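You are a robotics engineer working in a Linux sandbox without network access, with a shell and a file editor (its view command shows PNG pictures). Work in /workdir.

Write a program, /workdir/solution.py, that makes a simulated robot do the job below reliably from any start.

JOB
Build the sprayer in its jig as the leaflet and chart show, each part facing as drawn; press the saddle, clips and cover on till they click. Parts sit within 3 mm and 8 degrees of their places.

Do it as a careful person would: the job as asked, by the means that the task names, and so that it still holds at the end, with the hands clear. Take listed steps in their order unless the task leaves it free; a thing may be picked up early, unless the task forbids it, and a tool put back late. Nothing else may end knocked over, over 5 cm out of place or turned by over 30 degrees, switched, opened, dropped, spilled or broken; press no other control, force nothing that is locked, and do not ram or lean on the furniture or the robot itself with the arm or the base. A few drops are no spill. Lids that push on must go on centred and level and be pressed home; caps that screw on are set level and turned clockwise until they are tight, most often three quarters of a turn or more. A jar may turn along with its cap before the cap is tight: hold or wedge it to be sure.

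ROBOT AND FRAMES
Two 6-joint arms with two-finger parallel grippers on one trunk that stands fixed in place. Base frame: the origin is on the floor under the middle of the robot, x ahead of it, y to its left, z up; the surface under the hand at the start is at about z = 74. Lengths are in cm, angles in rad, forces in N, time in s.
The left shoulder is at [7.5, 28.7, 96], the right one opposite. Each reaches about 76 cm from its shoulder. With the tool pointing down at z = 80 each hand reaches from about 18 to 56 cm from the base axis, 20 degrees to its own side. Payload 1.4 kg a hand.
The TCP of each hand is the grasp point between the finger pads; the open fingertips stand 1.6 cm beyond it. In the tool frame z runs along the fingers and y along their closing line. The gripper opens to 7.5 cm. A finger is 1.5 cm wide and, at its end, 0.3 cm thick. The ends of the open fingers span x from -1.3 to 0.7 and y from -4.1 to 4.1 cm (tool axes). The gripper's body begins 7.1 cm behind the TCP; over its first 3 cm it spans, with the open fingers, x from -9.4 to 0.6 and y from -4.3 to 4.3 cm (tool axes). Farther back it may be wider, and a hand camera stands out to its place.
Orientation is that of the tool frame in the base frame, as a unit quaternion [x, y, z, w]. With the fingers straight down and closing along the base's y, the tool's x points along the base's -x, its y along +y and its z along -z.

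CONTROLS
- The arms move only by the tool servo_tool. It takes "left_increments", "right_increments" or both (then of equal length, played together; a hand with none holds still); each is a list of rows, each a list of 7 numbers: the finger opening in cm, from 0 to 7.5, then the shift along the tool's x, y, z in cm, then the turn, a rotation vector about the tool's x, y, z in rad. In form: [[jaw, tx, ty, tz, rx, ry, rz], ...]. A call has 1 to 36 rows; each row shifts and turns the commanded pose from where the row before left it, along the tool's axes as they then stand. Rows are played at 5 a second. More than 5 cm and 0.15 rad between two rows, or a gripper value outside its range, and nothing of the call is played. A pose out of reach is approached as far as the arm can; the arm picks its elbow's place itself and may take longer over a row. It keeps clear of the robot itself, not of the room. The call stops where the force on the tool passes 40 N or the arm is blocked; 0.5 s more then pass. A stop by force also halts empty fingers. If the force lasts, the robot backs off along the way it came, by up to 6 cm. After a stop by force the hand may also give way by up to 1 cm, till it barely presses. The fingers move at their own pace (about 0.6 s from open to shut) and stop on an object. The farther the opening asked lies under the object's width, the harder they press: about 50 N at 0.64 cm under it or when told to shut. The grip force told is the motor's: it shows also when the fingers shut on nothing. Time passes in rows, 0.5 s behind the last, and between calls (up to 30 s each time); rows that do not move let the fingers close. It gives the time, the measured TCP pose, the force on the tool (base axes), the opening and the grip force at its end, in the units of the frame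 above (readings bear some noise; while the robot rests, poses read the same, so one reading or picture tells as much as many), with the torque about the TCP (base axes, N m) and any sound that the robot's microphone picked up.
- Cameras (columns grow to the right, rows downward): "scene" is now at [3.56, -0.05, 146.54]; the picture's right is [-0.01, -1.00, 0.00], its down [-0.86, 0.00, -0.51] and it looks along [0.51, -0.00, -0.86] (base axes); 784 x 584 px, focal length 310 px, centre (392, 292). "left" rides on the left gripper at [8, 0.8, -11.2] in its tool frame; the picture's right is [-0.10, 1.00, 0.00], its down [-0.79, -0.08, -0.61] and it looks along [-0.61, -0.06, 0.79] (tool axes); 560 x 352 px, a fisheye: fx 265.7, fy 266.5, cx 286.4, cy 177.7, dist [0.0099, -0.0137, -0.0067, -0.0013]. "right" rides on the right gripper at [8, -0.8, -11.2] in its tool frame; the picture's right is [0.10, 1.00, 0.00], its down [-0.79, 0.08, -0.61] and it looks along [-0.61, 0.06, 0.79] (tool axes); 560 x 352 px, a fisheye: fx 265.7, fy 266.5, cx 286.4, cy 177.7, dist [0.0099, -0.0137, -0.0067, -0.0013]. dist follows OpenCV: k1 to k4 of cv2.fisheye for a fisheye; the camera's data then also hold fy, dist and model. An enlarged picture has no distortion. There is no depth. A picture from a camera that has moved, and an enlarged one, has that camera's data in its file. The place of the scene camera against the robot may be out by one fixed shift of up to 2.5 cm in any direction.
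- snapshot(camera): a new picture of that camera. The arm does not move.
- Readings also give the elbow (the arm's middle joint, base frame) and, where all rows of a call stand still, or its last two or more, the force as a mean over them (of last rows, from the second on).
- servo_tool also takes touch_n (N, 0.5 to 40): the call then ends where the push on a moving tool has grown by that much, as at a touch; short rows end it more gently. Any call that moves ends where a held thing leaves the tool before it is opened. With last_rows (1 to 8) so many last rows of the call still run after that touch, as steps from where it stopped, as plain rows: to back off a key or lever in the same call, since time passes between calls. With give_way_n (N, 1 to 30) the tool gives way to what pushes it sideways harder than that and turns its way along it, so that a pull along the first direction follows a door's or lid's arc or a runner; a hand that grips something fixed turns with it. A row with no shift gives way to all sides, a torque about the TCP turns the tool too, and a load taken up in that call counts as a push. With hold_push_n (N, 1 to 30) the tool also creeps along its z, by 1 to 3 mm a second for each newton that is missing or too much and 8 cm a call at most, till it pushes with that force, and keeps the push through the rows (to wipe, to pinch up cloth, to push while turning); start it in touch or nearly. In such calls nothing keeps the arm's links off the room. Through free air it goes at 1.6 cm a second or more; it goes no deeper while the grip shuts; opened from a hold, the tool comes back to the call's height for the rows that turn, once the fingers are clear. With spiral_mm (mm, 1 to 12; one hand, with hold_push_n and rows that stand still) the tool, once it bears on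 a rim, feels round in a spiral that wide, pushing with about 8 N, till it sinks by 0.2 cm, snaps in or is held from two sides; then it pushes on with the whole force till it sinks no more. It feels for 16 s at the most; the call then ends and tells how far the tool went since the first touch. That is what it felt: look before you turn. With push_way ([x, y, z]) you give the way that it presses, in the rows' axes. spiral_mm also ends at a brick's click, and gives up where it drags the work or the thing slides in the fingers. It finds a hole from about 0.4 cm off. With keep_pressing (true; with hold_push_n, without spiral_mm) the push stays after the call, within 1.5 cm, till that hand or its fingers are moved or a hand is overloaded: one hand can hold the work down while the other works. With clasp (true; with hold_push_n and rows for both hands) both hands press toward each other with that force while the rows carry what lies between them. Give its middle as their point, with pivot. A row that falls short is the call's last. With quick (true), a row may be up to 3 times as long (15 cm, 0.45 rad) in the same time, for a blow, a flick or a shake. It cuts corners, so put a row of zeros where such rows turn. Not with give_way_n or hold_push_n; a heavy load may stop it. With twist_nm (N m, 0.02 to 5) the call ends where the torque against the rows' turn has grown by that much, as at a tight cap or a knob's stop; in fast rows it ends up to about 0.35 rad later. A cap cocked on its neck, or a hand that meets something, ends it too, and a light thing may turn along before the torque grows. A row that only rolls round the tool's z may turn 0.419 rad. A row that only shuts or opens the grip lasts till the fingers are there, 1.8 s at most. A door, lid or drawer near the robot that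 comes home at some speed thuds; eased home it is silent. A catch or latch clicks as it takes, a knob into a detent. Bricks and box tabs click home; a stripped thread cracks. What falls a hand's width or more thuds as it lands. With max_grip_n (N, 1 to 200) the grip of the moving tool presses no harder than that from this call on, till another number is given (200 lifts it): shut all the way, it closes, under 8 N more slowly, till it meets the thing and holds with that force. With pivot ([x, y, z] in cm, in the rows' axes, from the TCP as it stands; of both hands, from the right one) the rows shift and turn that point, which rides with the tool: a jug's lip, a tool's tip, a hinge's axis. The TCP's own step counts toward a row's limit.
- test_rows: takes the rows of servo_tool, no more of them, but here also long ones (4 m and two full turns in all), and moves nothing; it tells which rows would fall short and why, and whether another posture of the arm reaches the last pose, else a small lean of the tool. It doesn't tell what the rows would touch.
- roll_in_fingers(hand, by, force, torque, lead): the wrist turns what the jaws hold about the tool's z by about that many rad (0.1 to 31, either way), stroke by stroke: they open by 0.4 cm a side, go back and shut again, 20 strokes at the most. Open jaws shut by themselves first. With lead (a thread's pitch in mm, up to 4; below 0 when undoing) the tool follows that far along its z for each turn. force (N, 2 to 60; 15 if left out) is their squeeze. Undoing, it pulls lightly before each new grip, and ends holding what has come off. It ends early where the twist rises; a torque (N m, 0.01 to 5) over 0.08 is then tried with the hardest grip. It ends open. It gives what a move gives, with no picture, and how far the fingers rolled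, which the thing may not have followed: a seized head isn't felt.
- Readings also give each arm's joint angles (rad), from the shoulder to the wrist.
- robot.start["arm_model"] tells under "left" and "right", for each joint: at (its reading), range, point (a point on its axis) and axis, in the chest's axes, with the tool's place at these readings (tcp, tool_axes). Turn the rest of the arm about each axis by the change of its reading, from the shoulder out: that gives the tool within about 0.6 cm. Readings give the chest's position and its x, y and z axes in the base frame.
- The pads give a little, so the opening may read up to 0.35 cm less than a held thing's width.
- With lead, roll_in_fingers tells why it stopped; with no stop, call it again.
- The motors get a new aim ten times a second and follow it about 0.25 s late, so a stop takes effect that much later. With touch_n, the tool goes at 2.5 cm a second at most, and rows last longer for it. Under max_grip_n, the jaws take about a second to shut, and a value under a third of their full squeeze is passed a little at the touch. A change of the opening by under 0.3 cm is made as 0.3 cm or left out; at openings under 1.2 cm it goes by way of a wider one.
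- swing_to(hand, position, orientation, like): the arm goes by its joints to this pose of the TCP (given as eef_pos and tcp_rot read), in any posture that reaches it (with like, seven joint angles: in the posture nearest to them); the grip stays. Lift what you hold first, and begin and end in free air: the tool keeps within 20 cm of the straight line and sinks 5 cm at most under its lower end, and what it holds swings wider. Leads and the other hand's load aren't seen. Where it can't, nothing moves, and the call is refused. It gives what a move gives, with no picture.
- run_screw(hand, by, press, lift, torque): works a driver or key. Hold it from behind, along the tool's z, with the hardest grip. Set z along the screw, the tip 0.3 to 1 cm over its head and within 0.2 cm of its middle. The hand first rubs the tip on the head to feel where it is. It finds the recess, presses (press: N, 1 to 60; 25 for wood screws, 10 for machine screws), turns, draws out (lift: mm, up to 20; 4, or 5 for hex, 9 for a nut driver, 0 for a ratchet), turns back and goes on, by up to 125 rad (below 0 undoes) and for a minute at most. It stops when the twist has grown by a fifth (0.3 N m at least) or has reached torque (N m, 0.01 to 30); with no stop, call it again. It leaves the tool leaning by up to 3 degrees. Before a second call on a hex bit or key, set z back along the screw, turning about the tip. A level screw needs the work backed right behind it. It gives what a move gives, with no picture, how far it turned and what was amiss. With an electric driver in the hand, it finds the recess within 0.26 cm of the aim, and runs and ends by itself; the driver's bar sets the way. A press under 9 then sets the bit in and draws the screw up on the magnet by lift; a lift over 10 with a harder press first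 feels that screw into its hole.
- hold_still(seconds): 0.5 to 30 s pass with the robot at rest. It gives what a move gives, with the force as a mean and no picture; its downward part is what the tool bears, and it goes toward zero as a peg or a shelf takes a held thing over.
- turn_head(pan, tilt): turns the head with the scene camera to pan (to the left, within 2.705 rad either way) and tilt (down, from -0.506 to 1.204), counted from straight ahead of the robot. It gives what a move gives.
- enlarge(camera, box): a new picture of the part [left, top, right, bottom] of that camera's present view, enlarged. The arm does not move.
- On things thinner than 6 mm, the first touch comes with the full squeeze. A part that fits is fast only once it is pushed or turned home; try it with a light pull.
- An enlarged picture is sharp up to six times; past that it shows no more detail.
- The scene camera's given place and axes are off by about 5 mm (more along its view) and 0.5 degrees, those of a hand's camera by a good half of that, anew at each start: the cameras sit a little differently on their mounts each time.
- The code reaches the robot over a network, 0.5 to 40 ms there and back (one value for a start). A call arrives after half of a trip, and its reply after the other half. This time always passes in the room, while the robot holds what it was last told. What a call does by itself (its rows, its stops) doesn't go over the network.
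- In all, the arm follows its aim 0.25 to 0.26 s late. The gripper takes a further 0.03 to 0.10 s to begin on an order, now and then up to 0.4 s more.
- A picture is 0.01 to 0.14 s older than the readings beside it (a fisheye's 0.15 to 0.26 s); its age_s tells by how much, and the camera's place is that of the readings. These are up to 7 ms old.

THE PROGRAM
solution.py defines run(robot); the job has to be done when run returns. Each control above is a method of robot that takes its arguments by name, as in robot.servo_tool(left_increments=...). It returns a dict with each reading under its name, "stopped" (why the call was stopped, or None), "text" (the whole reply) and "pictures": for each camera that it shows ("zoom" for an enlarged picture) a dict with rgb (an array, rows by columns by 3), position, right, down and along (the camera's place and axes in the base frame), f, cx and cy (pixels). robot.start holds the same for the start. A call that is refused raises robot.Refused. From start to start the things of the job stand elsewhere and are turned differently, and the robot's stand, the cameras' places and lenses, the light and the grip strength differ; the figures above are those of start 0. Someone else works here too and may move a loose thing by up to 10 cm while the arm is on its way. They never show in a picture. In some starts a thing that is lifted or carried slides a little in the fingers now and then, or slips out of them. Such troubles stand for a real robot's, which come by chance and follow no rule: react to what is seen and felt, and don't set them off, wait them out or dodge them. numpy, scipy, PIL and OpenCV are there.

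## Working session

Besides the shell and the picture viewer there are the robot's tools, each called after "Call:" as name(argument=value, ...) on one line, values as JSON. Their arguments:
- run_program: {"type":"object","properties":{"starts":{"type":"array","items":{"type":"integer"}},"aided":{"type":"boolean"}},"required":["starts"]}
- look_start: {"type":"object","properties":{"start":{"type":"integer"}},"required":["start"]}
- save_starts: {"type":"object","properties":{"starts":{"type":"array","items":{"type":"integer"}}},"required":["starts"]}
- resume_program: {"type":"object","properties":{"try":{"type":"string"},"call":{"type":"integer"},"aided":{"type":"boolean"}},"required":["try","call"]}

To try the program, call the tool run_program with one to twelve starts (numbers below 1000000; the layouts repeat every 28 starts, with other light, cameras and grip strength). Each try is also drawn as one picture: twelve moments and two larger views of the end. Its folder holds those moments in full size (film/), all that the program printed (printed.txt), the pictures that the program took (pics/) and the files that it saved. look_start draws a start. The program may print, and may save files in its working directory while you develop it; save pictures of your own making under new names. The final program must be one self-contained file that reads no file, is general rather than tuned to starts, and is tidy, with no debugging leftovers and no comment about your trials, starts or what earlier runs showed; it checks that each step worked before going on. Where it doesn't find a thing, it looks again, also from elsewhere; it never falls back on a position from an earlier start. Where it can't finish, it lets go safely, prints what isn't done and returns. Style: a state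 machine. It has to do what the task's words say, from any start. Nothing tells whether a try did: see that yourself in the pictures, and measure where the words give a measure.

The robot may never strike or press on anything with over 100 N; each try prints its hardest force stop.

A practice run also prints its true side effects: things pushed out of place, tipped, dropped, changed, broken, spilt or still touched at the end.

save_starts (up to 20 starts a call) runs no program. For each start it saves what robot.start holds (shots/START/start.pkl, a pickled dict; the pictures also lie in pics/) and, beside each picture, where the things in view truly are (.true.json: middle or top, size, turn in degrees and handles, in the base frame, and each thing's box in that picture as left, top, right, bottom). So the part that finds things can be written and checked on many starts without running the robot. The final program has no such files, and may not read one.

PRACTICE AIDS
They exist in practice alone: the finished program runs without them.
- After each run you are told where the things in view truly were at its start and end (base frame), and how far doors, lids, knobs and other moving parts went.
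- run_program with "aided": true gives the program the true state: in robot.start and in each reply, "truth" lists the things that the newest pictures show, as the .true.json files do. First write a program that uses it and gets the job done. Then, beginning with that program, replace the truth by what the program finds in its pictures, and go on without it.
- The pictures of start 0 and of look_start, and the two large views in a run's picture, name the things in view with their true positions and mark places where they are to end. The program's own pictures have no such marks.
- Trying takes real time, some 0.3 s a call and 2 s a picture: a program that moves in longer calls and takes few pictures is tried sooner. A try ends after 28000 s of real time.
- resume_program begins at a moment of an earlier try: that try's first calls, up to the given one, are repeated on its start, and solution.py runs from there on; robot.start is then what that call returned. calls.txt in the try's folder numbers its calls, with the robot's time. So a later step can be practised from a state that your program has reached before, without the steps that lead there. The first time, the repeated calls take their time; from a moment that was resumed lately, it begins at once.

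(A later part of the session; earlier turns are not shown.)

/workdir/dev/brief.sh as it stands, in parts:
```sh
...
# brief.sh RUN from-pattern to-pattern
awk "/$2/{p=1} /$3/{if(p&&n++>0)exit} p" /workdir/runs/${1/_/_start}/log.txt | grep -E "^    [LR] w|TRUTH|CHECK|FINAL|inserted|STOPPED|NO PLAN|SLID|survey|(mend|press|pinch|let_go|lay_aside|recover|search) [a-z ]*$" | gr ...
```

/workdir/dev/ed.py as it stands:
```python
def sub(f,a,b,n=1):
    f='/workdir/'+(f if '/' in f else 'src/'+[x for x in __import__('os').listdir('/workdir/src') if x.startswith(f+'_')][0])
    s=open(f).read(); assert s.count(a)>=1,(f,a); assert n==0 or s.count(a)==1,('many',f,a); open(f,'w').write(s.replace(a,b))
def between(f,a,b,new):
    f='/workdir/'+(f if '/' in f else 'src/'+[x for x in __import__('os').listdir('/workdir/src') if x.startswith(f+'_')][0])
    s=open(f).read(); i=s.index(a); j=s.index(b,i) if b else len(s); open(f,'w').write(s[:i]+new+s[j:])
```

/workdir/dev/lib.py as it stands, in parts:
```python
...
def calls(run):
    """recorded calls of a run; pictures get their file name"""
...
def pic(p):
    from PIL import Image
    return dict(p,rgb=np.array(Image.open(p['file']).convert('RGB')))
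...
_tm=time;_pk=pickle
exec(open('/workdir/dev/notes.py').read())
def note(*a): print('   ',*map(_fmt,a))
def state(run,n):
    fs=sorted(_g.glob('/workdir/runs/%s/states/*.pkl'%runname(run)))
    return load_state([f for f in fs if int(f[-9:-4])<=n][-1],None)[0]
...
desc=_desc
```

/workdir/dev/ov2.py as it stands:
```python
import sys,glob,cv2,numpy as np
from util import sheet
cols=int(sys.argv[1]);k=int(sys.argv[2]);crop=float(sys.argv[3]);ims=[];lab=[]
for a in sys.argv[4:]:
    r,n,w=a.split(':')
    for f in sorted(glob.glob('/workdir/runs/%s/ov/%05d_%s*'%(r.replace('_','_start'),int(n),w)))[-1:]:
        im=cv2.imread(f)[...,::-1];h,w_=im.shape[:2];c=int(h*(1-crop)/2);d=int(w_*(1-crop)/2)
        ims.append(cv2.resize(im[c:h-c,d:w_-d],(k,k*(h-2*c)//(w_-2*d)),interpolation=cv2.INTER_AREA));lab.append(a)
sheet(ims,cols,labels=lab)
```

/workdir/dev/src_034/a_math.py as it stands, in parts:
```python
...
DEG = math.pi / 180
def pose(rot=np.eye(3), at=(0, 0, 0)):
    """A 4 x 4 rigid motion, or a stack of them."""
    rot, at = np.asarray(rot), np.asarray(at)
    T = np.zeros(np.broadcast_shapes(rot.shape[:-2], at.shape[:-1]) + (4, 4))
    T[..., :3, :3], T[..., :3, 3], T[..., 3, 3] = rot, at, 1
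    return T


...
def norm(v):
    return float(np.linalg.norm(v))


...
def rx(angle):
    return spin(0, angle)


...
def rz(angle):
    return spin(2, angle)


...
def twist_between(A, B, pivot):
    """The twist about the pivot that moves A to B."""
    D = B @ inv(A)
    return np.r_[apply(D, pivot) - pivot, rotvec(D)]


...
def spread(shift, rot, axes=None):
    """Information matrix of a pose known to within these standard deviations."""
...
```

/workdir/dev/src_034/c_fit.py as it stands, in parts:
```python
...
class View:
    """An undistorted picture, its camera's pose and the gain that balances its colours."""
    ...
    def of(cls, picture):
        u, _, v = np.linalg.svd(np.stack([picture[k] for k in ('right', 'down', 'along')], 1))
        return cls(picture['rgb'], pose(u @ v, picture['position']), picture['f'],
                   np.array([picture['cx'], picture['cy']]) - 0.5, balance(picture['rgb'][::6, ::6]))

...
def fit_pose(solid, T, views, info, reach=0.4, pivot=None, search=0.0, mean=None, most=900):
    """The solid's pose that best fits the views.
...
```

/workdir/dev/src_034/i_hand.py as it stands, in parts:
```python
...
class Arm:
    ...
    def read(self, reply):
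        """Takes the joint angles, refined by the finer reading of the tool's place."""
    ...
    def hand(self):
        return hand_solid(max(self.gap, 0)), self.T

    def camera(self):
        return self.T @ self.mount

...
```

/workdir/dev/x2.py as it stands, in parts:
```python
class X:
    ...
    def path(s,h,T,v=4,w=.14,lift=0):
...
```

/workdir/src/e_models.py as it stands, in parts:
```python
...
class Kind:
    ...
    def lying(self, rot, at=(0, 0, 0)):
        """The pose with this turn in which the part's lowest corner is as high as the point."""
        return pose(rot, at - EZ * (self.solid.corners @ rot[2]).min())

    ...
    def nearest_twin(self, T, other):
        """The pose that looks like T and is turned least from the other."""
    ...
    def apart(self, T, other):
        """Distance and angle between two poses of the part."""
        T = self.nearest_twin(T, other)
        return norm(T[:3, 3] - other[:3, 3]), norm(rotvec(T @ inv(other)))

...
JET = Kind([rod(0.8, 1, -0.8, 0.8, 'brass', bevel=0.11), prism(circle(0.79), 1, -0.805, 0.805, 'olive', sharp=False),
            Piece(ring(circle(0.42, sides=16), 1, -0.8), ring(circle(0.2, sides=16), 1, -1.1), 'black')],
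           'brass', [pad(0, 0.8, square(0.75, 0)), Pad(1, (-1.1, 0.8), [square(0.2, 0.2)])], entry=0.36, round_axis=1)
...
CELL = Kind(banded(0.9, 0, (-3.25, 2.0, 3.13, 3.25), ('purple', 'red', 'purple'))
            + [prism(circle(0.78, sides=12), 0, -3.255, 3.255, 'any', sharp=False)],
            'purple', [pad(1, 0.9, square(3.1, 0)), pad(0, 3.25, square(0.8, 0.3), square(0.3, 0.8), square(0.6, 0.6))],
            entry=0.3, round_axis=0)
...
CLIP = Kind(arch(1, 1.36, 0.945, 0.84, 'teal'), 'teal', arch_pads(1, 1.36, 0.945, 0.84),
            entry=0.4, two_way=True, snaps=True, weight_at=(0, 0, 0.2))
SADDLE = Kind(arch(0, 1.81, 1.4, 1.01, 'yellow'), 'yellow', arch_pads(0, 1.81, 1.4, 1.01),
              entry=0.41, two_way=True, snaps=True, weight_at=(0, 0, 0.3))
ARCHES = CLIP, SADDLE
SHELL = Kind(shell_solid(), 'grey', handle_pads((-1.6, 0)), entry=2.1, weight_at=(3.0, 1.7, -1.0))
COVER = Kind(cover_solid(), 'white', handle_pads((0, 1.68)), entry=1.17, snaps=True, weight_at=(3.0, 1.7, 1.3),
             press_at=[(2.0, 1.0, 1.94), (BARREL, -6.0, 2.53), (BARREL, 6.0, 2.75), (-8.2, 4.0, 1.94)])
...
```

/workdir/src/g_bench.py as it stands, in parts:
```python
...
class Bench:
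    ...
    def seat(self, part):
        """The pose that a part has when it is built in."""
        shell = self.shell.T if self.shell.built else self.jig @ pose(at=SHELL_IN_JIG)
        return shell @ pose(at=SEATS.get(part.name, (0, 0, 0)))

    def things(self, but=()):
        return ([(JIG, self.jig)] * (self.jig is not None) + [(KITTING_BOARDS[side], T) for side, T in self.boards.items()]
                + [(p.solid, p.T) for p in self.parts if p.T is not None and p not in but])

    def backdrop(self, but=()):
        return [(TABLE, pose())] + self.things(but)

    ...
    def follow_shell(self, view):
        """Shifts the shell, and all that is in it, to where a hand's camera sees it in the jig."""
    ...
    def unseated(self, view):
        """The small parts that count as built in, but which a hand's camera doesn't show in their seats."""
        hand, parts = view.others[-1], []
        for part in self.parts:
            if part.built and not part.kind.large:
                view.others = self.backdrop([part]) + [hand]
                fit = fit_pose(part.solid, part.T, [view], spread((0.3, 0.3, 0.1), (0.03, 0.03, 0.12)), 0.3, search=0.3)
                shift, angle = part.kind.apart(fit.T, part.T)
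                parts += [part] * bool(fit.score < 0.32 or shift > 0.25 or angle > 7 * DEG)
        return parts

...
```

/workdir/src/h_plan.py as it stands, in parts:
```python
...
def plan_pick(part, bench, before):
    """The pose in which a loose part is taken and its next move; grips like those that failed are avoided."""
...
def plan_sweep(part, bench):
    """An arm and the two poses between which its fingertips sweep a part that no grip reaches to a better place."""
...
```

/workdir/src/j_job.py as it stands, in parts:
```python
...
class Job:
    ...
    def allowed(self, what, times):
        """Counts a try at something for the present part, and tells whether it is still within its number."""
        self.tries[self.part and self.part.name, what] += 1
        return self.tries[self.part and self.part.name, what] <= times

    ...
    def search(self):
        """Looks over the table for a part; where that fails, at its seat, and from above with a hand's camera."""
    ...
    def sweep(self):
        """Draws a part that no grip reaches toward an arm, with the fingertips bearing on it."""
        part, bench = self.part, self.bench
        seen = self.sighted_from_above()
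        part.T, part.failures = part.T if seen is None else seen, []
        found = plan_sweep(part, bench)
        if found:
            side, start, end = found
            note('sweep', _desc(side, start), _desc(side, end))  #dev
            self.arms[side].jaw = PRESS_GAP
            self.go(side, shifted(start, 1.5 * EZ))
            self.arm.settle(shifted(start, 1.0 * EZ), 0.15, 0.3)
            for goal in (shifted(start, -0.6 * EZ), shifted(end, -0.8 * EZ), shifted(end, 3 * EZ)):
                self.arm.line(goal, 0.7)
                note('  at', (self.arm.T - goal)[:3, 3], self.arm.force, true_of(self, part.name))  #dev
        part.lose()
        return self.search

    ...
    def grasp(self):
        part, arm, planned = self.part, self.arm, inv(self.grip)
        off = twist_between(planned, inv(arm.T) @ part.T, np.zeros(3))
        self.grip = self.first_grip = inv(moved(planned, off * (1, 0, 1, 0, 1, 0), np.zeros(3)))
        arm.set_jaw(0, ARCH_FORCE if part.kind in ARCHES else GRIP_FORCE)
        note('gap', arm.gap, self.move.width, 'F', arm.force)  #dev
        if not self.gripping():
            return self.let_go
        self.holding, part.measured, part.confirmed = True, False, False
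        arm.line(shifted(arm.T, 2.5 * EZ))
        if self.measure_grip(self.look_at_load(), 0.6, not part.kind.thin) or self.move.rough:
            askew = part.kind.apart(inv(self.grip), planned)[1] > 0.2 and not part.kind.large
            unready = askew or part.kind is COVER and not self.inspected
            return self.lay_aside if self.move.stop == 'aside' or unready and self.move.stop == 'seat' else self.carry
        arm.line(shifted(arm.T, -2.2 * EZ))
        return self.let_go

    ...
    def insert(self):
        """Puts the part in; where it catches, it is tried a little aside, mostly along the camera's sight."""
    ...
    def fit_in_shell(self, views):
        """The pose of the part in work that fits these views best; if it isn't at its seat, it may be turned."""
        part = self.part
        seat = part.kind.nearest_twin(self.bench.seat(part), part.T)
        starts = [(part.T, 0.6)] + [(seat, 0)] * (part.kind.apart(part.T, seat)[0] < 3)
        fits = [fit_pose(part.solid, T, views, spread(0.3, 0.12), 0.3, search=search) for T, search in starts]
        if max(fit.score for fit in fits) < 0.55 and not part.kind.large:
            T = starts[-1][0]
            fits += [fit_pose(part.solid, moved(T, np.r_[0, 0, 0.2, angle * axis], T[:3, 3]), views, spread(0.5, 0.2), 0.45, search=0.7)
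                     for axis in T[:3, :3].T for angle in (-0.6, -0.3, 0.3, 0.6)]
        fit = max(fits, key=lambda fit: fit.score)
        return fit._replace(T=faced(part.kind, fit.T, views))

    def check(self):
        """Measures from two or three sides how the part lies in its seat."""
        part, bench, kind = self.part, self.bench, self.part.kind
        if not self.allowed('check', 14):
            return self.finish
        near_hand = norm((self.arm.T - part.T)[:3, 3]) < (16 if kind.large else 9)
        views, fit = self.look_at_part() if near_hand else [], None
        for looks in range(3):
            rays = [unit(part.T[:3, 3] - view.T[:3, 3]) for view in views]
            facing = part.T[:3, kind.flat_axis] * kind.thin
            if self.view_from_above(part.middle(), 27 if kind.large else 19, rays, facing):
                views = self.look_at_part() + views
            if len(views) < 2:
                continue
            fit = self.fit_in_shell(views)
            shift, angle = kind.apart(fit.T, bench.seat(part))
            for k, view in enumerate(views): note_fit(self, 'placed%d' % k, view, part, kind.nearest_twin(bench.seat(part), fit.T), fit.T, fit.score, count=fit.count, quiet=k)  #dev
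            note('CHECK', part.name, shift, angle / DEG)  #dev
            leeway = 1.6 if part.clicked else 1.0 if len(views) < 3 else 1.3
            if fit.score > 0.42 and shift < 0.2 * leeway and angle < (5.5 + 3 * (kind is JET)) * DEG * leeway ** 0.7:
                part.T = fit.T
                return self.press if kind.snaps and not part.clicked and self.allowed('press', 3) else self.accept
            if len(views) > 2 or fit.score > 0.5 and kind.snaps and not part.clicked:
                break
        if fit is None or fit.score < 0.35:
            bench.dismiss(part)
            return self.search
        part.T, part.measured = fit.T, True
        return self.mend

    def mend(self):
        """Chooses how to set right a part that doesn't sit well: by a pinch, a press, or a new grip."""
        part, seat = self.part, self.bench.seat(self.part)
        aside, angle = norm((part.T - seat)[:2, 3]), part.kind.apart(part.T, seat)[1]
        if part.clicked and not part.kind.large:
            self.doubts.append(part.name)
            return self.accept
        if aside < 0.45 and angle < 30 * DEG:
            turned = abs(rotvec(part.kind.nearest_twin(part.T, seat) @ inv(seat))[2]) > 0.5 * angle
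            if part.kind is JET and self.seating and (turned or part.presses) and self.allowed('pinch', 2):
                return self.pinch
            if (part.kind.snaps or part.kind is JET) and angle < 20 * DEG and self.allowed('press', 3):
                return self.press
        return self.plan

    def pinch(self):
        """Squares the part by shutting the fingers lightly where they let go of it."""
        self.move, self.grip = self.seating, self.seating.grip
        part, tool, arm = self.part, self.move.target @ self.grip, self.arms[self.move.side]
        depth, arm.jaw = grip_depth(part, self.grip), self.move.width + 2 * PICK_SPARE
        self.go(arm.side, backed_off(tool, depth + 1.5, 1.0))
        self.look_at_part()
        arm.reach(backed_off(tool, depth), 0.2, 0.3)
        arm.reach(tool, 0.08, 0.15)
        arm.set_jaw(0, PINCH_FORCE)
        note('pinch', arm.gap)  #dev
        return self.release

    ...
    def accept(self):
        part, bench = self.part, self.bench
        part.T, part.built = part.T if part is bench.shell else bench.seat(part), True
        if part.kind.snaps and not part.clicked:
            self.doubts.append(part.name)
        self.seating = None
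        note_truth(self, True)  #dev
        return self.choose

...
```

```bash
cd /workdir/dev; cat > /tmp/e.py <<'E'
import sys; sys.path.insert(0,'/workdir/dev')
from ed import *
sub('e',"ARCHES = CLIP, SADDLE\n","ARCHES = CLIP, SADDLE\nJET_DIP = pose(rx(6.5 * DEG), (0, -0.04, -0.04))\n")
sub('g',"""    def things(self, but=()):""","""    def rest(self, part):
        \"\"\"How a part comes to rest in its seat: the jet has only one rib under it, and dips its nose.\"\"\"
        return self.seat(part) @ JET_DIP if part.kind is JET else self.seat(part)

    def astray(self, part, T):
        \"\"\"The shift and the turn of a pose from the part's rest; the jet's dip leaves it less room to turn sideways.\"\"\"
        rest = self.rest(part)
        error = twist_between(rest, part.kind.nearest_twin(T, rest), rest[:3, 3])
        return error[:3], error[3:] * ((0.6, 0.6, 1.5) if part.kind is JET else 1)

    def things(self, but=()):""")
sub('g',"""                shift, angle = part.kind.apart(fit.T, part.T)
                parts +=""","""                shift, angle = map(norm, self.astray(part, fit.T))
                parts +=""")
sub('j',"seat = part.kind.nearest_twin(self.bench.seat(part), part.T)\n        starts","seat = part.kind.nearest_twin(self.bench.rest(part), part.T)\n        starts")
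sub('j',"shift, angle = kind.apart(fit.T, bench.seat(part))\n","shift, angle = map(norm, bench.astray(part, fit.T))\n")
sub('j',"angle < (5.5 + 3 * (kind is JET)) * DEG * leeway ** 0.7:","angle < 5.5 * DEG * leeway ** 0.7:")
between('j',"        part, seat = self.part, self.bench.seat(self.part)\n        aside, angle","    def pinch(self):",'''        part, (shift, rot) = self.part, self.bench.astray(self.part, self.part.T)
        if part.clicked and not part.kind.large:
            self.doubts.append(part.name)
            return self.accept
        if norm(shift[:2]) < 0.45 and norm(rot) < 30 * DEG:
            turned = part.kind is JET and abs(rot[2]) > 0.6 * norm(rot)
            if part.kind is JET and self.seating and (turned or part.presses) and self.allowed('pinch', 3):
                return self.pinch
            if (part.kind.snaps or part.kind is JET and not turned) and norm(rot) < 20 * DEG and self.allowed('press', 3):
                return self.press
        return self.plan

''')
sub('j',"part.T if part is bench.shell else bench.seat(part), True","part.T if part is bench.shell else bench.rest(part), True")
sub('j',"""        found = plan_sweep(part, bench)
        if found:""","""        found = (seen is not None or not self.allowed('not seen', 1)) and plan_sweep(part, bench)
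        if found:""")
E
python3 /tmp/e.py; sed -n '/^def twist_between/,/^def /p' ../src/a_math.py; cat t_rev.py | head -30
```

```text
def twist_between(A, B, pivot):
    """The twist about the pivot that moves A to B."""
    D = B @ inv(A)
    return np.r_[apply(D, pivot) - pivot, rotvec(D)]


def blend(A, B, f):
from lib import *
import sys,re
_note=note
def note(*a):pass
for run in sys.argv[1:]:
    log=open(f'/workdir/runs/{run}/log.txt').read()
    m=re.search(r'SHELL .*\n(\d+) t=',log)
    if not m: continue
    n=int(m.group(1));j=state(run,n);b=j.bench;L=calls(run)
    v=View.of(pic(L[n][2]['pictures']['zoom']));v.T=j.arm.camera();v.others=[j.arm.hand()];b.follow_shell(v)
    out=[]
    for p in b.parts[1:-1]:
        v.others=b.backdrop([p])+[j.arm.hand()]
        f=fit_pose(p.solid,p.T,[v],spread((.3,.3,.1),(.03,.03,.12)),.3,search=.3)
        d,a=p.kind.apart(f.T,p.T)
        out.append('%2.0f/%2.0f/%2.0f'%(100*f.score,100*d,a/DEG))
    print(run[-2:],v.raw.shape[0],' '.join(out),flush=True)
```

```bash
cd /workdir/dev; cat > /tmp/e.py <<'E'
import sys; sys.path.insert(0,'/workdir/dev')
from ed import *
sub('j',"leeway = 1.6 if part.clicked else 1.0 if len(views) < 3 else 1.3","leeway = 1.6 if part.clicked else 1.45 if self.tries[part.name, 'check'] > 4 else 1.0 if len(views) < 3 else 1.3")
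E
python3 /tmp/e.py; cat > t_rev.py <<'E'
from lib import *
import lib,sys,re
lib.note=lambda *a:None
for run in sys.argv[1:]:
    log=open(f'/workdir/runs/{run}/log.txt').read()
    m=re.search(r'SHELL .*\n(?: .*\n)*(\d+) t=',log)
    if not m: continue
    n=int(m.group(1));j=state(run,n);b=j.bench;L=calls(run)
    v=View.of(pic(L[n][2]['pictures']['zoom']));v.T=j.arm.camera();v.others=[j.arm.hand()];b.follow_shell(v)
    out=[]
    for p in b.parts[1:-1]: p.T=b.rest(p)
    for p in b.parts[1:-1]:
        v.others=b.backdrop([p])+[j.arm.hand()]
        f=fit_pose(p.solid,p.T,[v],spread((.3,.3,.1),(.03,.03,.12)),.3,search=.3)
        d,a=map(norm,b.astray(p,f.T))
        out.append('%2.0f/%2.0f/%2.0f'%(100*f.score,100*d,a/DEG))
    print(run[-3:],' '.join(out),flush=True)
E
python3 t_rev.py $(cd ../runs; ls -d 035* 036*)
```

```text
t21 78/ 6/ 1 77/11/ 1 56/ 5/ 1 70/ 2/ 0 69/ 6/ 1 78/ 2/ 0 68/14/ 2 57/ 5/ 0 49/ 1/ 0 64/ 3/ 1 83/ 3/ 1 63/ 4/ 0 89/ 4/ 2
t22 81/ 5/ 0 78/10/ 1 49/ 7/ 1 68/ 7/ 0 79/ 3/ 2 76/ 3/ 0 65/ 6/ 4 55/ 4/ 1 49/ 3/ 0 51/11/ 2 78/ 5/ 1 59/ 5/ 1 85/ 4/ 1
t24 81/ 5/ 0 75/ 9/ 1 51/ 5/ 1 66/ 4/ 0 81/ 7/ 6 71/ 6/ 1 66/ 4/ 2 46/ 8/ 0 44/ 4/ 0 53/ 2/ 2 78/ 3/ 1 54/ 3/ 1 90/ 4/ 1
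t25 89/ 8/ 1 93/11/ 1 76/ 5/ 0 74/ 8/ 0 89/ 4/ 6 79/ 5/ 0 86/ 5/ 1 34/ 5/ 1 61/ 4/ 1 68/11/ 0 62/ 3/ 0 66/ 3/ 1 91/ 5/ 1
t26 81/ 3/ 1 85/ 4/ 1 50/ 5/ 1 59/ 6/ 0 74/10/ 1 55/ 2/ 1 72/ 1/ 1 43/ 8/ 1 54/ 3/ 1 57/ 7/ 2 77/ 3/ 0 52/ 1/ 1 85/ 5/ 1
100 90/10/ 1 91/12/ 0 68/ 6/ 2 65/ 6/ 1 89/ 1/ 3 82/ 5/ 0 84/ 3/ 0 43/ 6/ 1 58/ 6/ 0 60/13/ 1 61/ 2/ 0 62/ 2/ 0 89/ 3/ 2
t48 91/ 7/ 1 94/10/ 1 71/ 3/ 0 80/ 9/ 0 85/ 3/ 6 82/ 5/ 1 87/ 6/ 0 40/ 4/ 0 46/ 6/ 1 59/11/ 1 62/ 3/ 1 73/ 3/ 1 91/ 3/ 1
t51 88/ 6/ 0 78/ 2/ 1 65/ 4/ 0 84/ 4/ 1 87/ 3/ 3 69/ 5/ 0 71/ 4/ 0 48/ 9/ 1 48/ 7/ 1 69/22/ 2 74/ 2/ 0 64/ 1/ 1 84/ 6/ 1
t55 83/ 5/ 1 73/ 6/ 0 65/ 5/ 1 64/ 3/ 0 82/ 7/ 4 85/ 4/ 1 64/ 3/ 1 51/ 9/ 1 48/ 2/ 0 57/ 5/ 1 81/ 3/ 1 63/ 3/ 1 89/ 4/ 1
t98 77/ 4/ 2 77/10/ 1 57/ 4/ 2 70/ 6/ 0 84/ 3/ 3 83/ 6/ 1 67/15/ 2 52/ 6/ 0 51/ 9/ 1 53/16/ 2 78/ 3/ 1 63/ 5/ 1 89/ 5/ 1
```

```bash
cd /workdir/dev; cat > t.py <<'E'
import re,glob,collections,numpy as np
tab=collections.defaultdict(list)
for f in sorted(glob.glob('/workdir/runs/03[2-6]*/log.txt')):
    log=open(f).read()
    for m in re.finditer(r'placed0 (\S+) .*\n    CHECK (.*) (\S+) (\S+)\n\d+ t=\d+ real=\d+ (\w+)',log):
        tab[m.group(2)].append((float(m.group(1)),float(m.group(3)),float(m.group(4)),m.group(5),f.split('/')[3][2:].replace('start','')))
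for k,v in tab.items():
    a=np.array([x[:3] for x in v if x[3]=='accept'])
    print('%-15s n=%d score min %.2f med %.2f shift max %.2f ang max %.1f'%(k,len(a),a[:,0].min(),np.median(a[:,0]),a[:,1].max(),a[:,2].max()), [x[:3]+x[4:] for x in v if x[3] not in('accept','press')][:6] if k not in('vented cover','motor saddle','far cell clip','near cell clip') else '')
E
python3 t.py
```

```text
lower shell     n=37 score min 0.71 med 0.78 shift max 0.14 ang max 1.0 []
water pump      n=36 score min 0.62 med 0.85 shift max 0.10 ang max 3.4 [(0.22, 5.38, 156.61, '3_16'), (0.2, 5.08, 94.72, '3_44'), (0.2, 5.17, 105.25, '3_44'), (0.21, 4.79, 111.9, '3_44'), (0.21, 5.1, 82.08, '3_44'), (0.23, 5.13, 117.66, '4_72')]
pump motor      n=34 score min 0.68 med 0.81 shift max 0.10 ang max 1.7 []
inlet valve     n=34 score min 0.65 med 0.81 shift max 0.07 ang max 3.1 [(0.81, 0.32, 9.99, '4_57'), (0.81, 0.31, 9.79, '4_57'), (0.82, 0.29, 10.9, '4_57'), (0.78, 0.28, 10.57, '4_57')]
inline filter   n=34 score min 0.66 med 0.73 shift max 0.12 ang max 1.7 []
brass jet       n=32 score min 0.61 med 0.69 shift max 0.13 ang max 10.1 [(0.65, 0.05, 10.4, '2_59'), (0.72, 0.12, 10.55, '2_59'), (0.6, 0.06, 10.39, '2_60'), (0.75, 0.05, 13.21, '4_45'), (0.76, 0.06, 14.04, '4_45'), (0.78, 0.07, 10.32, '4_45')]
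lamp board      n=32 score min 0.52 med 0.66 shift max 0.10 ang max 3.9 []
trigger switch  n=32 score min 0.69 med 0.83 shift max 0.13 ang max 6.2 []
battery cell    n=31 score min 0.69 med 0.80 shift max 0.09 ang max 1.2 [(0.82, 0.32, 2.44, '2_58'), (0.72, 0.32, 2.46, '2_58'), (0.74, 0.32, 2.44, '2_58'), (0.73, 0.32, 2.34, '2_58')]
charging board  n=31 score min 0.71 med 0.80 shift max 0.09 ang max 4.5 []
control board   n=30 score min 0.55 med 0.71 shift max 0.18 ang max 4.8 [(0.72, 0.47, 7.11, '2_60'), (0.68, 0.47, 7.08, '2_60'), (0.65, 0.47, 7.05, '2_60'), (0.68, 0.47, 7.11, '2_60'), (0.87, 0.6, 2.57, '2_68'), (0.72, 0.44, 11.2, '4_43')]
far cell clip   n=29 score min 0.59 med 0.69 shift max 0.02 ang max 2.2 
near cell clip  n=29 score min 0.57 med 0.69 shift max 0.02 ang max 1.4 
motor saddle    n=28 score min 0.74 med 0.82 shift max 0.05 ang max 1.9 
vented cover    n=26 score min 0.63 med 0.79 shift max 0.28 ang max 1.8 
```

```bash
cd /workdir/dev; cat > /tmp/e.py <<'E'
import sys; sys.path.insert(0,'/workdir/dev')
from ed import *
sub('g',"parts += [part] * bool(fit.score < 0.32 or","parts += [part] * bool(fit.score < (0.22 if part.kind is CELL else 0.32) or")
sub('j',"self.holding, part.measured, part.confirmed = True, False, False","self.holding = True\n        part.measured = part.confirmed = part.clicked = False")
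E
python3 /tmp/e.py; cd ../runs; for r in 032* 034* 035* 036*; do grep -B5 -A4 " recover " $r/log.txt | grep -vE "^--" | grep -E "^[0-9]|STOP|REPLY|survey" | cut -c1-110 | sed -E 's/ real=[0-9]+//; s/^[0-9]+ //' | tr '\n' '|' | cut -c1-520 | sed "s/^/$r: /"; echo; done | grep -v '^$'
```

```text
032_start38: t=724 grasp battery cell|    REPLY 728.10 stopped in row 6 (left hand): the held thing left the tool; the commanded pose is now the mea|    STOPPED Stopped('stopped in row 6 (left hand): the held thing left the tool; the commanded pose is now the|t=728 recover battery cell|t=731 choose battery cell|t=731 search battery cell|    survey: jig [50.47 2.96] boards [1, -1] missing []|t=736 choose battery cell|t=1482 grasp vented cover|    REPLY 1486.10 stopped in row 6 (right hand): the held thing left the tool; the comm
032_start58:     REPLY 1541.30 stopped in row 5 (left hand): the force on the tool passed its limit at 40 N (the readings a|    STOPPED Stopped('stopped in row 5 (left hand): the force on the tool passed its limit at 40 N (the reading|t=1541 recover motor saddle|t=1544 carry motor saddle|t=1546 align motor saddle|
032_start60: t=1346 carry far cell clip|    REPLY 1349.90 stopped in row 9 (right hand): the held thing left the tool; the commanded pose is now the m|    STOPPED Stopped('stopped in row 9 (right hand): the held thing left the tool; the commanded pose is now th|t=1350 recover far cell clip|t=1353 choose far cell clip|t=1353 search far cell clip|    survey: jig [55.84 6.54] boards [1, -1] missing []|t=1357 choose far cell clip|
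032_start68: t=1004 carry far cell clip|    REPLY 1007.10 stopped in row 8 (right hand): the held thing left the tool; the commanded pose is now the m|    STOPPED Stopped('stopped in row 8 (right hand): the held thing left the tool; the commanded pose is now th|t=1007 recover far cell clip|t=1010 choose far cell clip|t=1010 search far cell clip|    survey: jig [53.70 7.60] boards [1, -1] missing []|t=1014 choose far cell clip|
034_start35: t=169 carry lower shell|    REPLY 172.80 stopped in row 10 (left hand): the held thing left the tool; the commanded pose is now the me|    STOPPED Stopped('stopped in row 10 (left hand): the held thing left the tool; the commanded pose is now th|t=173 recover lower shell|t=176 choose lower shell|t=176 search lower shell|    survey: jig [50.67 6.31] boards [1, -1] missing []|t=184 choose lower shell|t=946 carry far cell clip|    REPLY 951.20 stopped in row 22 (right hand): the held thing left the tool; the commanded
034_start43: t=164 grasp lower shell|    REPLY 167.40 stopped in row 6 (left hand): the held thing left the tool; the commanded pose is now the mea|    STOPPED Stopped('stopped in row 6 (left hand): the held thing left the tool; the commanded pose is now the|t=167 recover lower shell|t=171 choose lower shell|t=171 search lower shell|    survey: jig [59.86 -2.76] boards [1, -1] missing []|t=178 choose lower shell|    REPLY 904.50 stopped in row 4 (right hand): the held thing left the tool; the commanded pose is now the me|    ST
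035_start26: t=1268 grasp vented cover|    REPLY 1272.00 stopped in row 6 (right hand): the held thing left the tool; the commanded pose is now the m|    STOPPED Stopped('stopped in row 6 (right hand): the held thing left the tool; the commanded pose is now th|t=1272 recover vented cover|t=1275 choose vented cover|t=1275 search vented cover|    survey: jig [55.30 14.00] boards [-1, 1] missing []|t=1280 choose vented cover|
036_start51: t=1216 carry motor saddle|    REPLY 1218.50 stopped in row 5 (right hand): the held thing left the tool; the commanded pose is now the m|    STOPPED Stopped('stopped in row 5 (right hand): the held thing left the tool; the commanded pose is now th|t=1218 recover motor saddle|t=1222 choose motor saddle|t=1222 search motor saddle|    survey: jig [54.62 -6.93] boards [1, -1] missing []|t=1228 choose motor saddle|
036_start53: t=860 carry battery cell|    REPLY 862.30 stopped in row 5 (right hand): the held thing left the tool; the commanded pose is now the me|    STOPPED Stopped('stopped in row 5 (right hand): the held thing left the tool; the commanded pose is now th|t=862 recover battery cell|t=866 choose battery cell|t=866 search battery cell|    survey: jig [60.21 1.65] boards [1, -1] missing []|t=869 choose battery cell|
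```

```bash
cd /workdir/runs; awk '/^[0-9]+ t=(89[5-9]|9[0-9][0-9]|10[0-9][0-9]) /{f=1} f' 034_start43/log.txt | cut -c1-160 | head -90; cat 034_start43/printed.txt | tail -3
```

```text
606 t=904 real=1221 recover control board
608 t=908 real=1224 choose control board
608 t=908 real=1225 check control board
    610 base 0.76 [0.080 -0.031 0.049] [0.10 -0.10 0.80] n948 s-0.0%
    613 base 0.67 [0.12 0.02 0.00] [0.50 0.10 1.10] n868 s0.0%
    613 placed0 0.24 [0.18 0.12 -0.61] [-25.20 4.40 3.00] n267 s0.1%
    CHECK control board 0.64 25.75
    617 base 0.54 [-0.01 -0.26 -0.08] [-0.20 0.30 0.70] n885 s0.0%
    617 placed0 0.16 [-0.08 -0.01 -0.33] [-10.00 2.10 -1.10] n504 s0.1%
    CHECK control board 0.33 10.23
617 t=926 real=1254 search control board
    survey: jig [59.86 -2.76] boards [1, -1] missing []
627 t=934 real=1277 choose control board
627 t=934 real=1277 plan control board
    NO PLAN
627 t=934 real=1278 search control board
    survey: jig [59.86 -2.76] boards [1, -1] missing []
636 t=934 real=1302 choose control board
636 t=934 real=1302 plan control board
    L w1.1 c5.6 [55.30 2.17 78.65] t36 az-83 r0 sl2.8 -> [43.09 49.06 77.66] t36 az-53 r0 sl12.4 table ROUGH
636 t=934 real=1306 approach control board
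    638 sight -0.19 [0.30 -0.03 0.03] [179.20 -17.30 -0.10]  s-0.0%
638 t=959 real=1317 look_again control board
    640 sight -0.14 [-0.27 -0.03 0.07] [-178.90 17.00 0.60]  s-0.0%
640 t=963 real=1322 search control board
    survey: jig [59.86 -2.76] boards [1, -1] missing []
650 t=968 real=1343 choose control board
650 t=968 real=1343 plan control board
    L w1.0 c5.4 [55.26 2.10 78.52] t33 az-82 r0 sl2.2 -> [43.08 48.99 77.53] t33 az-53 r0 sl12.5 table ROUGH
650 t=968 real=1348 approach control board
    652 sight -0.17 [-0.52 0.16 -0.03] [179.20 -16.90 0.30]  s-0.0%
652 t=985 real=1360 look_again control board
    654 sight -0.14 [-0.24 -0.08 0.01] [-179.10 17.30 0.10]  s-0.0%
654 t=988 real=1365 search control board
    survey: jig [59.86 -2.76] boards [1, -1] missing []
664 t=994 real=1389 choose control board
664 t=994 real=1389 plan control board
    NO PLAN
664 t=994 real=1389 search control board
    survey: jig [59.86 -2.76] boards [1, -1] missing []
673 t=994 real=1412 choose control board
673 t=994 real=1412 plan control board
    NO PLAN
673 t=994 real=1413 finish control board
Not done: control board, far cell clip, near cell clip, motor saddle, vented cover
calls 673 sim 993.9 real 1413
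```

```bash
cd /workdir/dev; awk '/^[0-9]+ t=(8[0-9][0-9]) /{f=1} f' ../runs/034_start43/log.txt | sed '/recover control/q' | tail -42 | cut -c1-140; python3 ov2.py 3 430 1 034_43:613:placed0 034_43:617:placed0 034_43:640:sight
```

```text
    reach [-0.034 -0.004 0.036] [0.10 0.40 0.30] open 1.80
558 t=828 real=1124 grasp control board
    gap 0.08 0.16 F [0.30 0.30 0.10]
    561 held 0.75 [-0.15 0.01 -0.07] [-0.20 -0.30 0.00] n38 s0.0%
561 t=832 real=1129 carry control board
562 t=836 real=1132 align control board
    563 held 0.74 [0.007 -0.016 -0.001] [0.30 -0.00 -0.10] n39 s0.0%
    564 base 0.77 [0.23 -0.03 0.09] [0.10 0.50 0.10] n669 s0.0%
    align [0.04 0.16 -1.00] [0.34 0.64 0.45]
    569 held 0.74 [-0.005 -0.003 0.005] [-0.10 0.00 0.10] n39 s0.0%
    569 base 0.73 [0.05 -0.11 0.04] [-0.20 -0.10 -0.00] n239 s0.0%
    align [0.03 -0.10 0.02] [-0.32 0.12 -0.09]
574 t=847 real=1151 insert control board
      step [0.06 0.00 1.28] [1.60 1.40 -1.00]
      step [0.03 0.01 1.04] [-1.10 -0.70 0.60]
      step [0.08 0.06 0.84] [0.30 0.40 0.10]
      step [0.12 0.02 0.65] [-0.60 0.20 0.20]
      step [0.16 0.12 0.58] [0.90 0.40 1.20]
      push [0.03 0.06 0.14] [-0.10 0.20 1.70]
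    583 held 0.59 [0.10 0.03 0.05] [-0.40 0.30 -0.10] n21 s0.0%
    583 base 0.76 [-0.044 0.049 -0.074] [-0.00 0.10 0.20] n237 s0.0%
    inserted rise 0.00 [0.00 0.02 0.15]
583 t=859 real=1167 release control board
    released 0.96 [0.003 -0.005 -0.087]
    TRUTH control board [0.42 0.16 0.28] yaw 0 tilt 11
587 t=865 real=1173 check control board
    589 base 0.77 [-0.043 0.014 0.068] [0.10 0.00 0.20] n871 s0.0%
    592 base 0.71 [0.040 -0.033 -0.022] [0.30 0.20 0.30] n942 s-0.0%
    592 placed0 0.85 [0.32 0.09 0.28] [1.90 -10.60 0.40] n351 s-0.1%
    CHECK control board 0.43 10.79
    596 base 0.57 [0.03 -0.18 -0.09] [-0.10 0.30 0.00] n950 s0.0%
    596 placed0 0.72 [0.32 0.12 0.28] [3.30 -10.70 0.50] n687 s0.1%
    CHECK control board 0.44 11.20
596 t=882 real=1198 mend control board
596 t=882 real=1198 press control board
    press right [56.56 -1.96 81.18] t30 az15 r0 sl3.1
    600 base 0.77 [0.22 -0.03 0.04] [0.20 0.50 0.20] n820 s0.0%
    touch [0.07 0.01 0.20] [-0.40 -0.90 0.20]
    push 4 [-0.60 -0.28 0.78] [1.60 0.70 2.90] 0
    REPLY 904.50 stopped in row 4 (right hand): the held thing left the tool; the commanded pose is now the measured one [] ['stopped in row
    STOPPED Stopped('stopped in row 4 (right hand): the held thing left the tool; the commanded pose is now the measured one') gap 0.40 [0.3
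606 t=904 real=1221 recover control board
```

View /tmp/a.png

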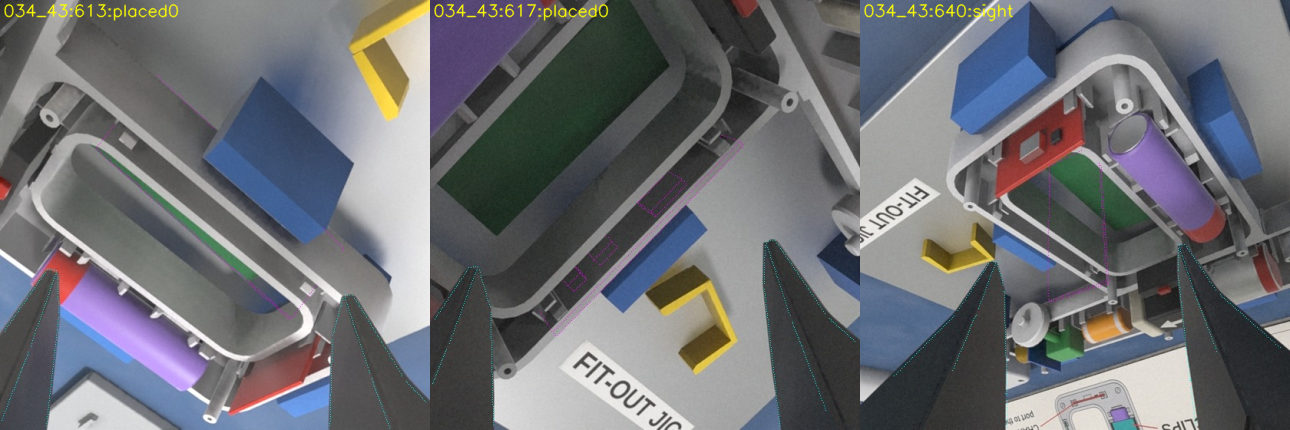

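```bash
cd /workdir/dev; cat > t.py <<'E'
from lib import *
import re
run='036_start51'
log=open(f'/workdir/runs/{run}/log.txt').read()
for nm in ('lamp board','charging board','control board'):
    n=int(re.search(r'(\d+) t=\d+ real=\d+ plan '+nm,log).group(1))
    j=state(run,n); b=j.bench; p=[q for q in b.parts if q.name==nm][0]; k=p.kind
    for lie in k.lies:
        if abs(lie[2,k.flat_axis])<.5: continue
        for yaw in (0.3,2.0):
            p.T=k.lying(rz(yaw)@lie,(52,12,74)); out=[]
            for s in range(4):
                src,m=plan_pick(p,b,())
                if m is None: out.append('NONE');break
                out.append('%s w%.1f c%.1f %s %s%s'%(m.side,m.width,m.cost,desc(m.side,src@m.grip),m.stop,' R'*m.rough))
                if m.stop=='seat':break
                p.T=m.target
            print(nm[:4],lie[2].round(),yaw,' | '.join(out))
E
python3 t.py; cat ../src/f_finder.py | sed -n '/^def spots/,$p'
```

```text
lamp [0. 1. 0.] 0.3 NONE
lamp [0. 1. 0.] 2.0 NONE
lamp [ 0. -1.  0.] 0.3 NONE
lamp [ 0. -1.  0.] 2.0 NONE
char [1. 0. 0.] 0.3 NONE
char [1. 0. 0.] 2.0 NONE
char [-1.  0.  0.] 0.3 NONE
char [-1.  0.  0.] 2.0 NONE
cont [0. 1. 0.] 0.3 NONE
cont [0. 1. 0.] 2.0 NONE
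cont [ 0. -1.  0.] 0.3 NONE
cont [ 0. -1.  0.] 2.0 NONE
def spots(view, paint, where):
    """The places, clearest first, at which a view of about 10 pixels a cm shows a patch of this paint."""
    mask = (likeness(view.smooth(0.8), paint) > 0.55).astype(np.float32)
    share = cv2.GaussianBlur(mask, (0, 0), 4.5) + 0.2 * cv2.GaussianBlur(mask, (0, 0), 12)
    rows, columns = np.nonzero((share > 0.2) & (share == cv2.dilate(share, np.ones((15, 15)))))
    order = np.argsort(-share[rows, columns])
    points = view.on_level(np.c_[columns, rows][order], TABLE_Z + 1.3)
    return points[where(points)]


def reaching_out(mask):
    """Those parts of a mask that run on along its border."""
    count, labels = cv2.connectedComponents(mask.astype(np.uint8))
    touches = np.bincount(np.r_[labels[0], labels[-1], labels[:, 0], labels[:, -1]], minlength=count)
    return mask & (touches[labels] > 12)


class Patch:
    """A small picture of a place, and how much better than the background each paint explains it."""

    def __init__(self, kind, view, point, span=2.0):
        self.kind, self.solid = kind, kind.solid
        self.view = view = view.around(point, span * kind.reach + 0.3, 88)
        self.rays = view.rays(view.pixels())
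        _, behind, normals = cast(view.others, view.T[:3, 3], self.rays.reshape(-1, 3))
        behind, colours = behind.reshape(88, 88), view.smooth(0.4)
        explained = np.zeros((88, 88), np.float32)
        for paint in np.unique(behind):
            explained[behind == paint] = likeness(colours[behind == paint], paint)
        plate = (behind == PAINT['grey']) & (normals[:, 2] > 0.9).reshape(88, 88)
        if plate.sum() > 2000:
            light = colours[plate].mean(1)
            explained[plate] *= np.interp(light / np.median(light), (0.4, 0.6, 1.3, 1.6), (0, 1, 1, 0.2))
        self.likes = {paint: likeness(colours, paint).astype(np.float32)
                      for paint in set(self.solid.paints) - {PAINT['any']}}
        for paint in set(self.likes) - {kind.paint}:
            explained[reaching_out(self.likes[paint] * (1 - explained) > 0.5)] = 1
        self.gains = {paint: np.log((0.08 + like) / (0.08 + 0.8 * explained)) for paint, like in self.likes.items()}
        self.spare = self.likes[kind.paint] * (1 - explained)
        self.likes[kind.paint] *= 1 - 0.5 * explained

    def paints(self, T, rays):
        return cast([(self.solid, T)], self.view.T[:3, 3], rays.reshape(-1, 3))[1].reshape(rays.shape[:2])

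    def slide(self, T):
        """The evidence for a pose when it is shifted to where it fits best, and the shifted pose."""
        middle = self.view.on_level(np.full(2, 43.5), T[2, 3])
        paints = self.paints(pose(T[:3, :3], middle), self.rays[22:66, 22:66])
        score = sum(cv2.matchTemplate(gain, (paints == paint).astype(np.float32), cv2.TM_CCORR)
                    for paint, gain in self.gains.items())
        row, column = np.unravel_index(score.argmax(), score.shape)
        return score[row, column], pose(T[:3, :3], self.view.on_level(np.array([column, row]) + 21.5, T[2, 3]))

    def judge(self, T):
        """The evidence for a pose, and from 0 to 1 how well the colours fit with none left over round it."""
        paints = self.paints(T, self.rays)
        masks = {paint: paints == paint for paint in self.likes if (paints == paint).any()}
        if not masks:
            return 0.0, 0.0
        inside = (paints > 0).astype(np.uint8)
        border = cv2.dilate(inside, np.ones((13, 13))) > cv2.dilate(inside, np.ones((3, 3)))
        share = np.average([self.likes[paint][mask].mean() for paint, mask in masks.items()],
                           weights=[mask.sum() ** 0.7 for mask in masks.values()])
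        return (sum(self.gains[paint][mask].sum() for paint, mask in masks.items()),
                share * max(0.0, 1 - 1.5 * self.spare[border].mean()))

    def likely_poses(self, ground, count):
        """The best few poses that differ clearly, each also leaned where that helps."""
        floor = ground.under(self.view.on_level(np.full(2, 43.5), TABLE_Z + 1.5))
        trials = [self.slide(shifted(T, floor * EZ)) for T in self.kind.ways_to_lie()]
        trials.sort(key=lambda trial: -trial[0] * (1 + 0.04 * (trial[1][2, 2] > 0.7)))
        chosen = []
        for score, T in trials:
            if len(chosen) < count and score > max(30, 0.65 * trials[0][0]):
                if all(self.kind.apart(T, other)[1] > 0.7 for _, other in chosen):
                    chosen.append((score, T))
        for score, T in chosen:
            leaned = T
            for angle in (0.35, 0.2, 0.2):
                turned = [self.slide(pose(turn(way * angle * axis) @ leaned[:3, :3], T[:3, 3]))
                          for axis in np.eye(3) for way in (-1, 1)]
                score, leaned = max(turned + [(score, leaned)], key=lambda trial: trial[0])
            yield [T, leaned] if self.kind.levelled(leaned)[1] > 0.1 else [T]


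def settled(solid, T, eye, ground):
    """The pose moved along the line of sight till the solid rests on the ground."""
    ray = unit(T[:3, 3] - eye)
    for _ in range(3):
        T = shifted(T, ray * ground.sunk(apply(T, solid.corners), -0.4) / ray[2])
    return T


Sighting = namedtuple('Sighting', 'quality T')
FLIPS = pose([np.eye(3), rz(np.pi), rx(np.pi), ry(np.pi)])


def resting_fit(kind, T, view, ground, height_error, search=0.0):
    """The part's pose near T, lying flat unless it clearly leans, and how well its edges fit."""
    solid, eye = kind.solid, view.T[:3, 3]
    T = settled(solid, T, eye, ground)
    free = fit_pose(solid, T, [view], spread((0.6, 0.6, 0.2 + height_error), 0.2), 0.35, search=search, most=300)
    T, lean = kind.levelled(free.T)
    corners = apply(free.T, solid.corners)
    unpropped = ground.under(corners, 0.5).max() < TABLE_Z + 0.1
    if lean > 0.1 and ground.sunk(corners, -0.4) > 0.2:
        free = free._replace(T=settled(solid, free.T, eye, ground))
    if lean > 0.3 and not unpropped:
        return free
    flat = fit_pose(solid, settled(solid, T, eye, ground), [view],
                    spread((0.4, 0.4, height_error), (0.006, 0.006, 0.2)), 0.2, most=300)
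    return flat if flat.score > free.score - (0.2 if unpropped else 0.07) or lean < 0.06 else free


def faced(kind, T, views):
    """The pose T; for the jet, turned end for end if it would stand on its nose, or that shows at the other end."""
    if kind is not JET or abs(T[2, 1]) > 0.7:
        return T @ FLIPS[1] if kind is JET and T[2, 1] > 0 else T
    patches, rated = [Patch(kind, view, T[:3, 3], 1.3) for view in views], []
    for start in (T, T @ FLIPS[1]):
        fit = fit_pose(kind.solid, start, views, spread(0.15, 0.03), 0.35, search=0.3)
        rated.append(fit.count * (fit.score - 0.35) + sum(patch.judge(fit.T)[0] for patch in patches) / 140)
    note('faced', rated[0] - rated[1])  #dev
    return T @ FLIPS[1] if rated[1] > rated[0] + 0.4 else T


def sight(kind, view, point, ground, height_error, expected=None):
    """The best explanation of what lies at a point as a part of this kind; in doubt it lies upright, or as expected.

    A part is only expected in a near view, where its edges tell more than its colours.
    """
    close, edge_share = view.around(point, 2 * kind.reach + 1), 0.4 if expected is None else 0.8
    fits = [] if expected is None else [resting_fit(kind, expected, close, ground, height_error, 0.8)]
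    for rank, poses in enumerate(Patch(kind, view, point).likely_poses(ground, 8)):
        fits += [resting_fit(kind, T, close, ground, height_error) for T in poses]
        if rank > 1 and max(fit.score for fit in fits) > max(0.7, edge_share):
            break
    if not fits:
        return Sighting(0.0, None)
    best = max(fits, key=lambda fit: fit.score)
    fits += [best._replace(T=best.T @ flip) for flip in FLIPS[1:] if kind.thin]
    patch = Patch(kind, view, best.T[:3, 3], 1.3)
    rated = []
    for fit in fits:
        evidence, agreement = patch.judge(fit.T)
        bias = (1 + 0.04 * (fit.T[2, 2] > 0.7)) * (1 - 0.03 * (kind.levelled(fit.T)[1] > 0.1))
        bias *= 1 + 0.08 * (expected is not None and kind.apart(fit.T, expected)[1] < 0.3)
        rated.append((max(evidence, 0) * (1 - edge_share * (1 - fit.score)) * bias, Sighting(fit.score * agreement, fit.T)))
    return max(rated, key=lambda entry: entry[0])[1]


def find_parts(kinds, view, ground, where, known, ghosts, slots):
    """The best sighting for each of these kinds, no two in one place; None where there is none.

    ghosts are the kinds and places of sightings that did not hold up; the like of them counts for less.
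    slots are the poses in which the kitting boards can hold some kinds; these are looked at, too.
    """
    sightings, small = [], view.whole(10.5)
    for kind in dict.fromkeys(kinds):
        points = spots(small, kind.paint, where)[:40]
        ranked = sorted(((Patch(kind, view, point).spare[32:56, 32:56].mean(), point) for point in points),
                        key=lambda entry: -entry[0])
        tried, seen = [], []
        if kind in slots and view.shows(view.project(slots[kind][:3, 3]), 30):
            quality, T = sight(kind, view, slots[kind][:3, 3], ground, 0.05, slots[kind])
            seen.append(Sighting(quality * (1 + 0.5 * (kind.apart(T, slots[kind])[0] < 0.8)), T))
        for spare, point in ranked:
            if spare > 0.02 and len(tried) < 7 and all(norm(point - p) > 0.6 * kind.solid.radius for p in tried):
                tried.append(point)
                seen.append(sight(kind, view, point, ground, 0.05))
        for quality, T in seen:
            refuted = sum(other is kind and norm(place - T[:3, 3]) < 1.5 for other, place in ghosts) if quality else 0
            sightings.append((kind, Sighting(quality * 0.6 ** refuted, T)))
    found, taken = [None] * len(kinds), list(known)
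    for kind, (quality, T) in sorted(sightings, key=lambda s: -s[1].quality):
        free = [i for i, other in enumerate(kinds) if other is kind and found[i] is None]
        if free and quality > 0.15 and not any(overlap(kind.solid, T, *other) for other in taken):
            found[free[0]] = Sighting(quality, T)
            taken.append((kind.solid, T))
    return found


def overlap(a, A, b, B):
    """Whether two small solids would be in one place."""
    def inside(solid, T, other, S):
        points = apply(inv(S) @ T, np.vstack([solid.middles, (solid.corners + solid.middle) / 2]))
        return (((points > other.lo - 0.1) & (points < other.hi + 0.1)).all(1)).mean() > 0.25
    return inside(a, A, b, B) or inside(b, B, a, A)
```

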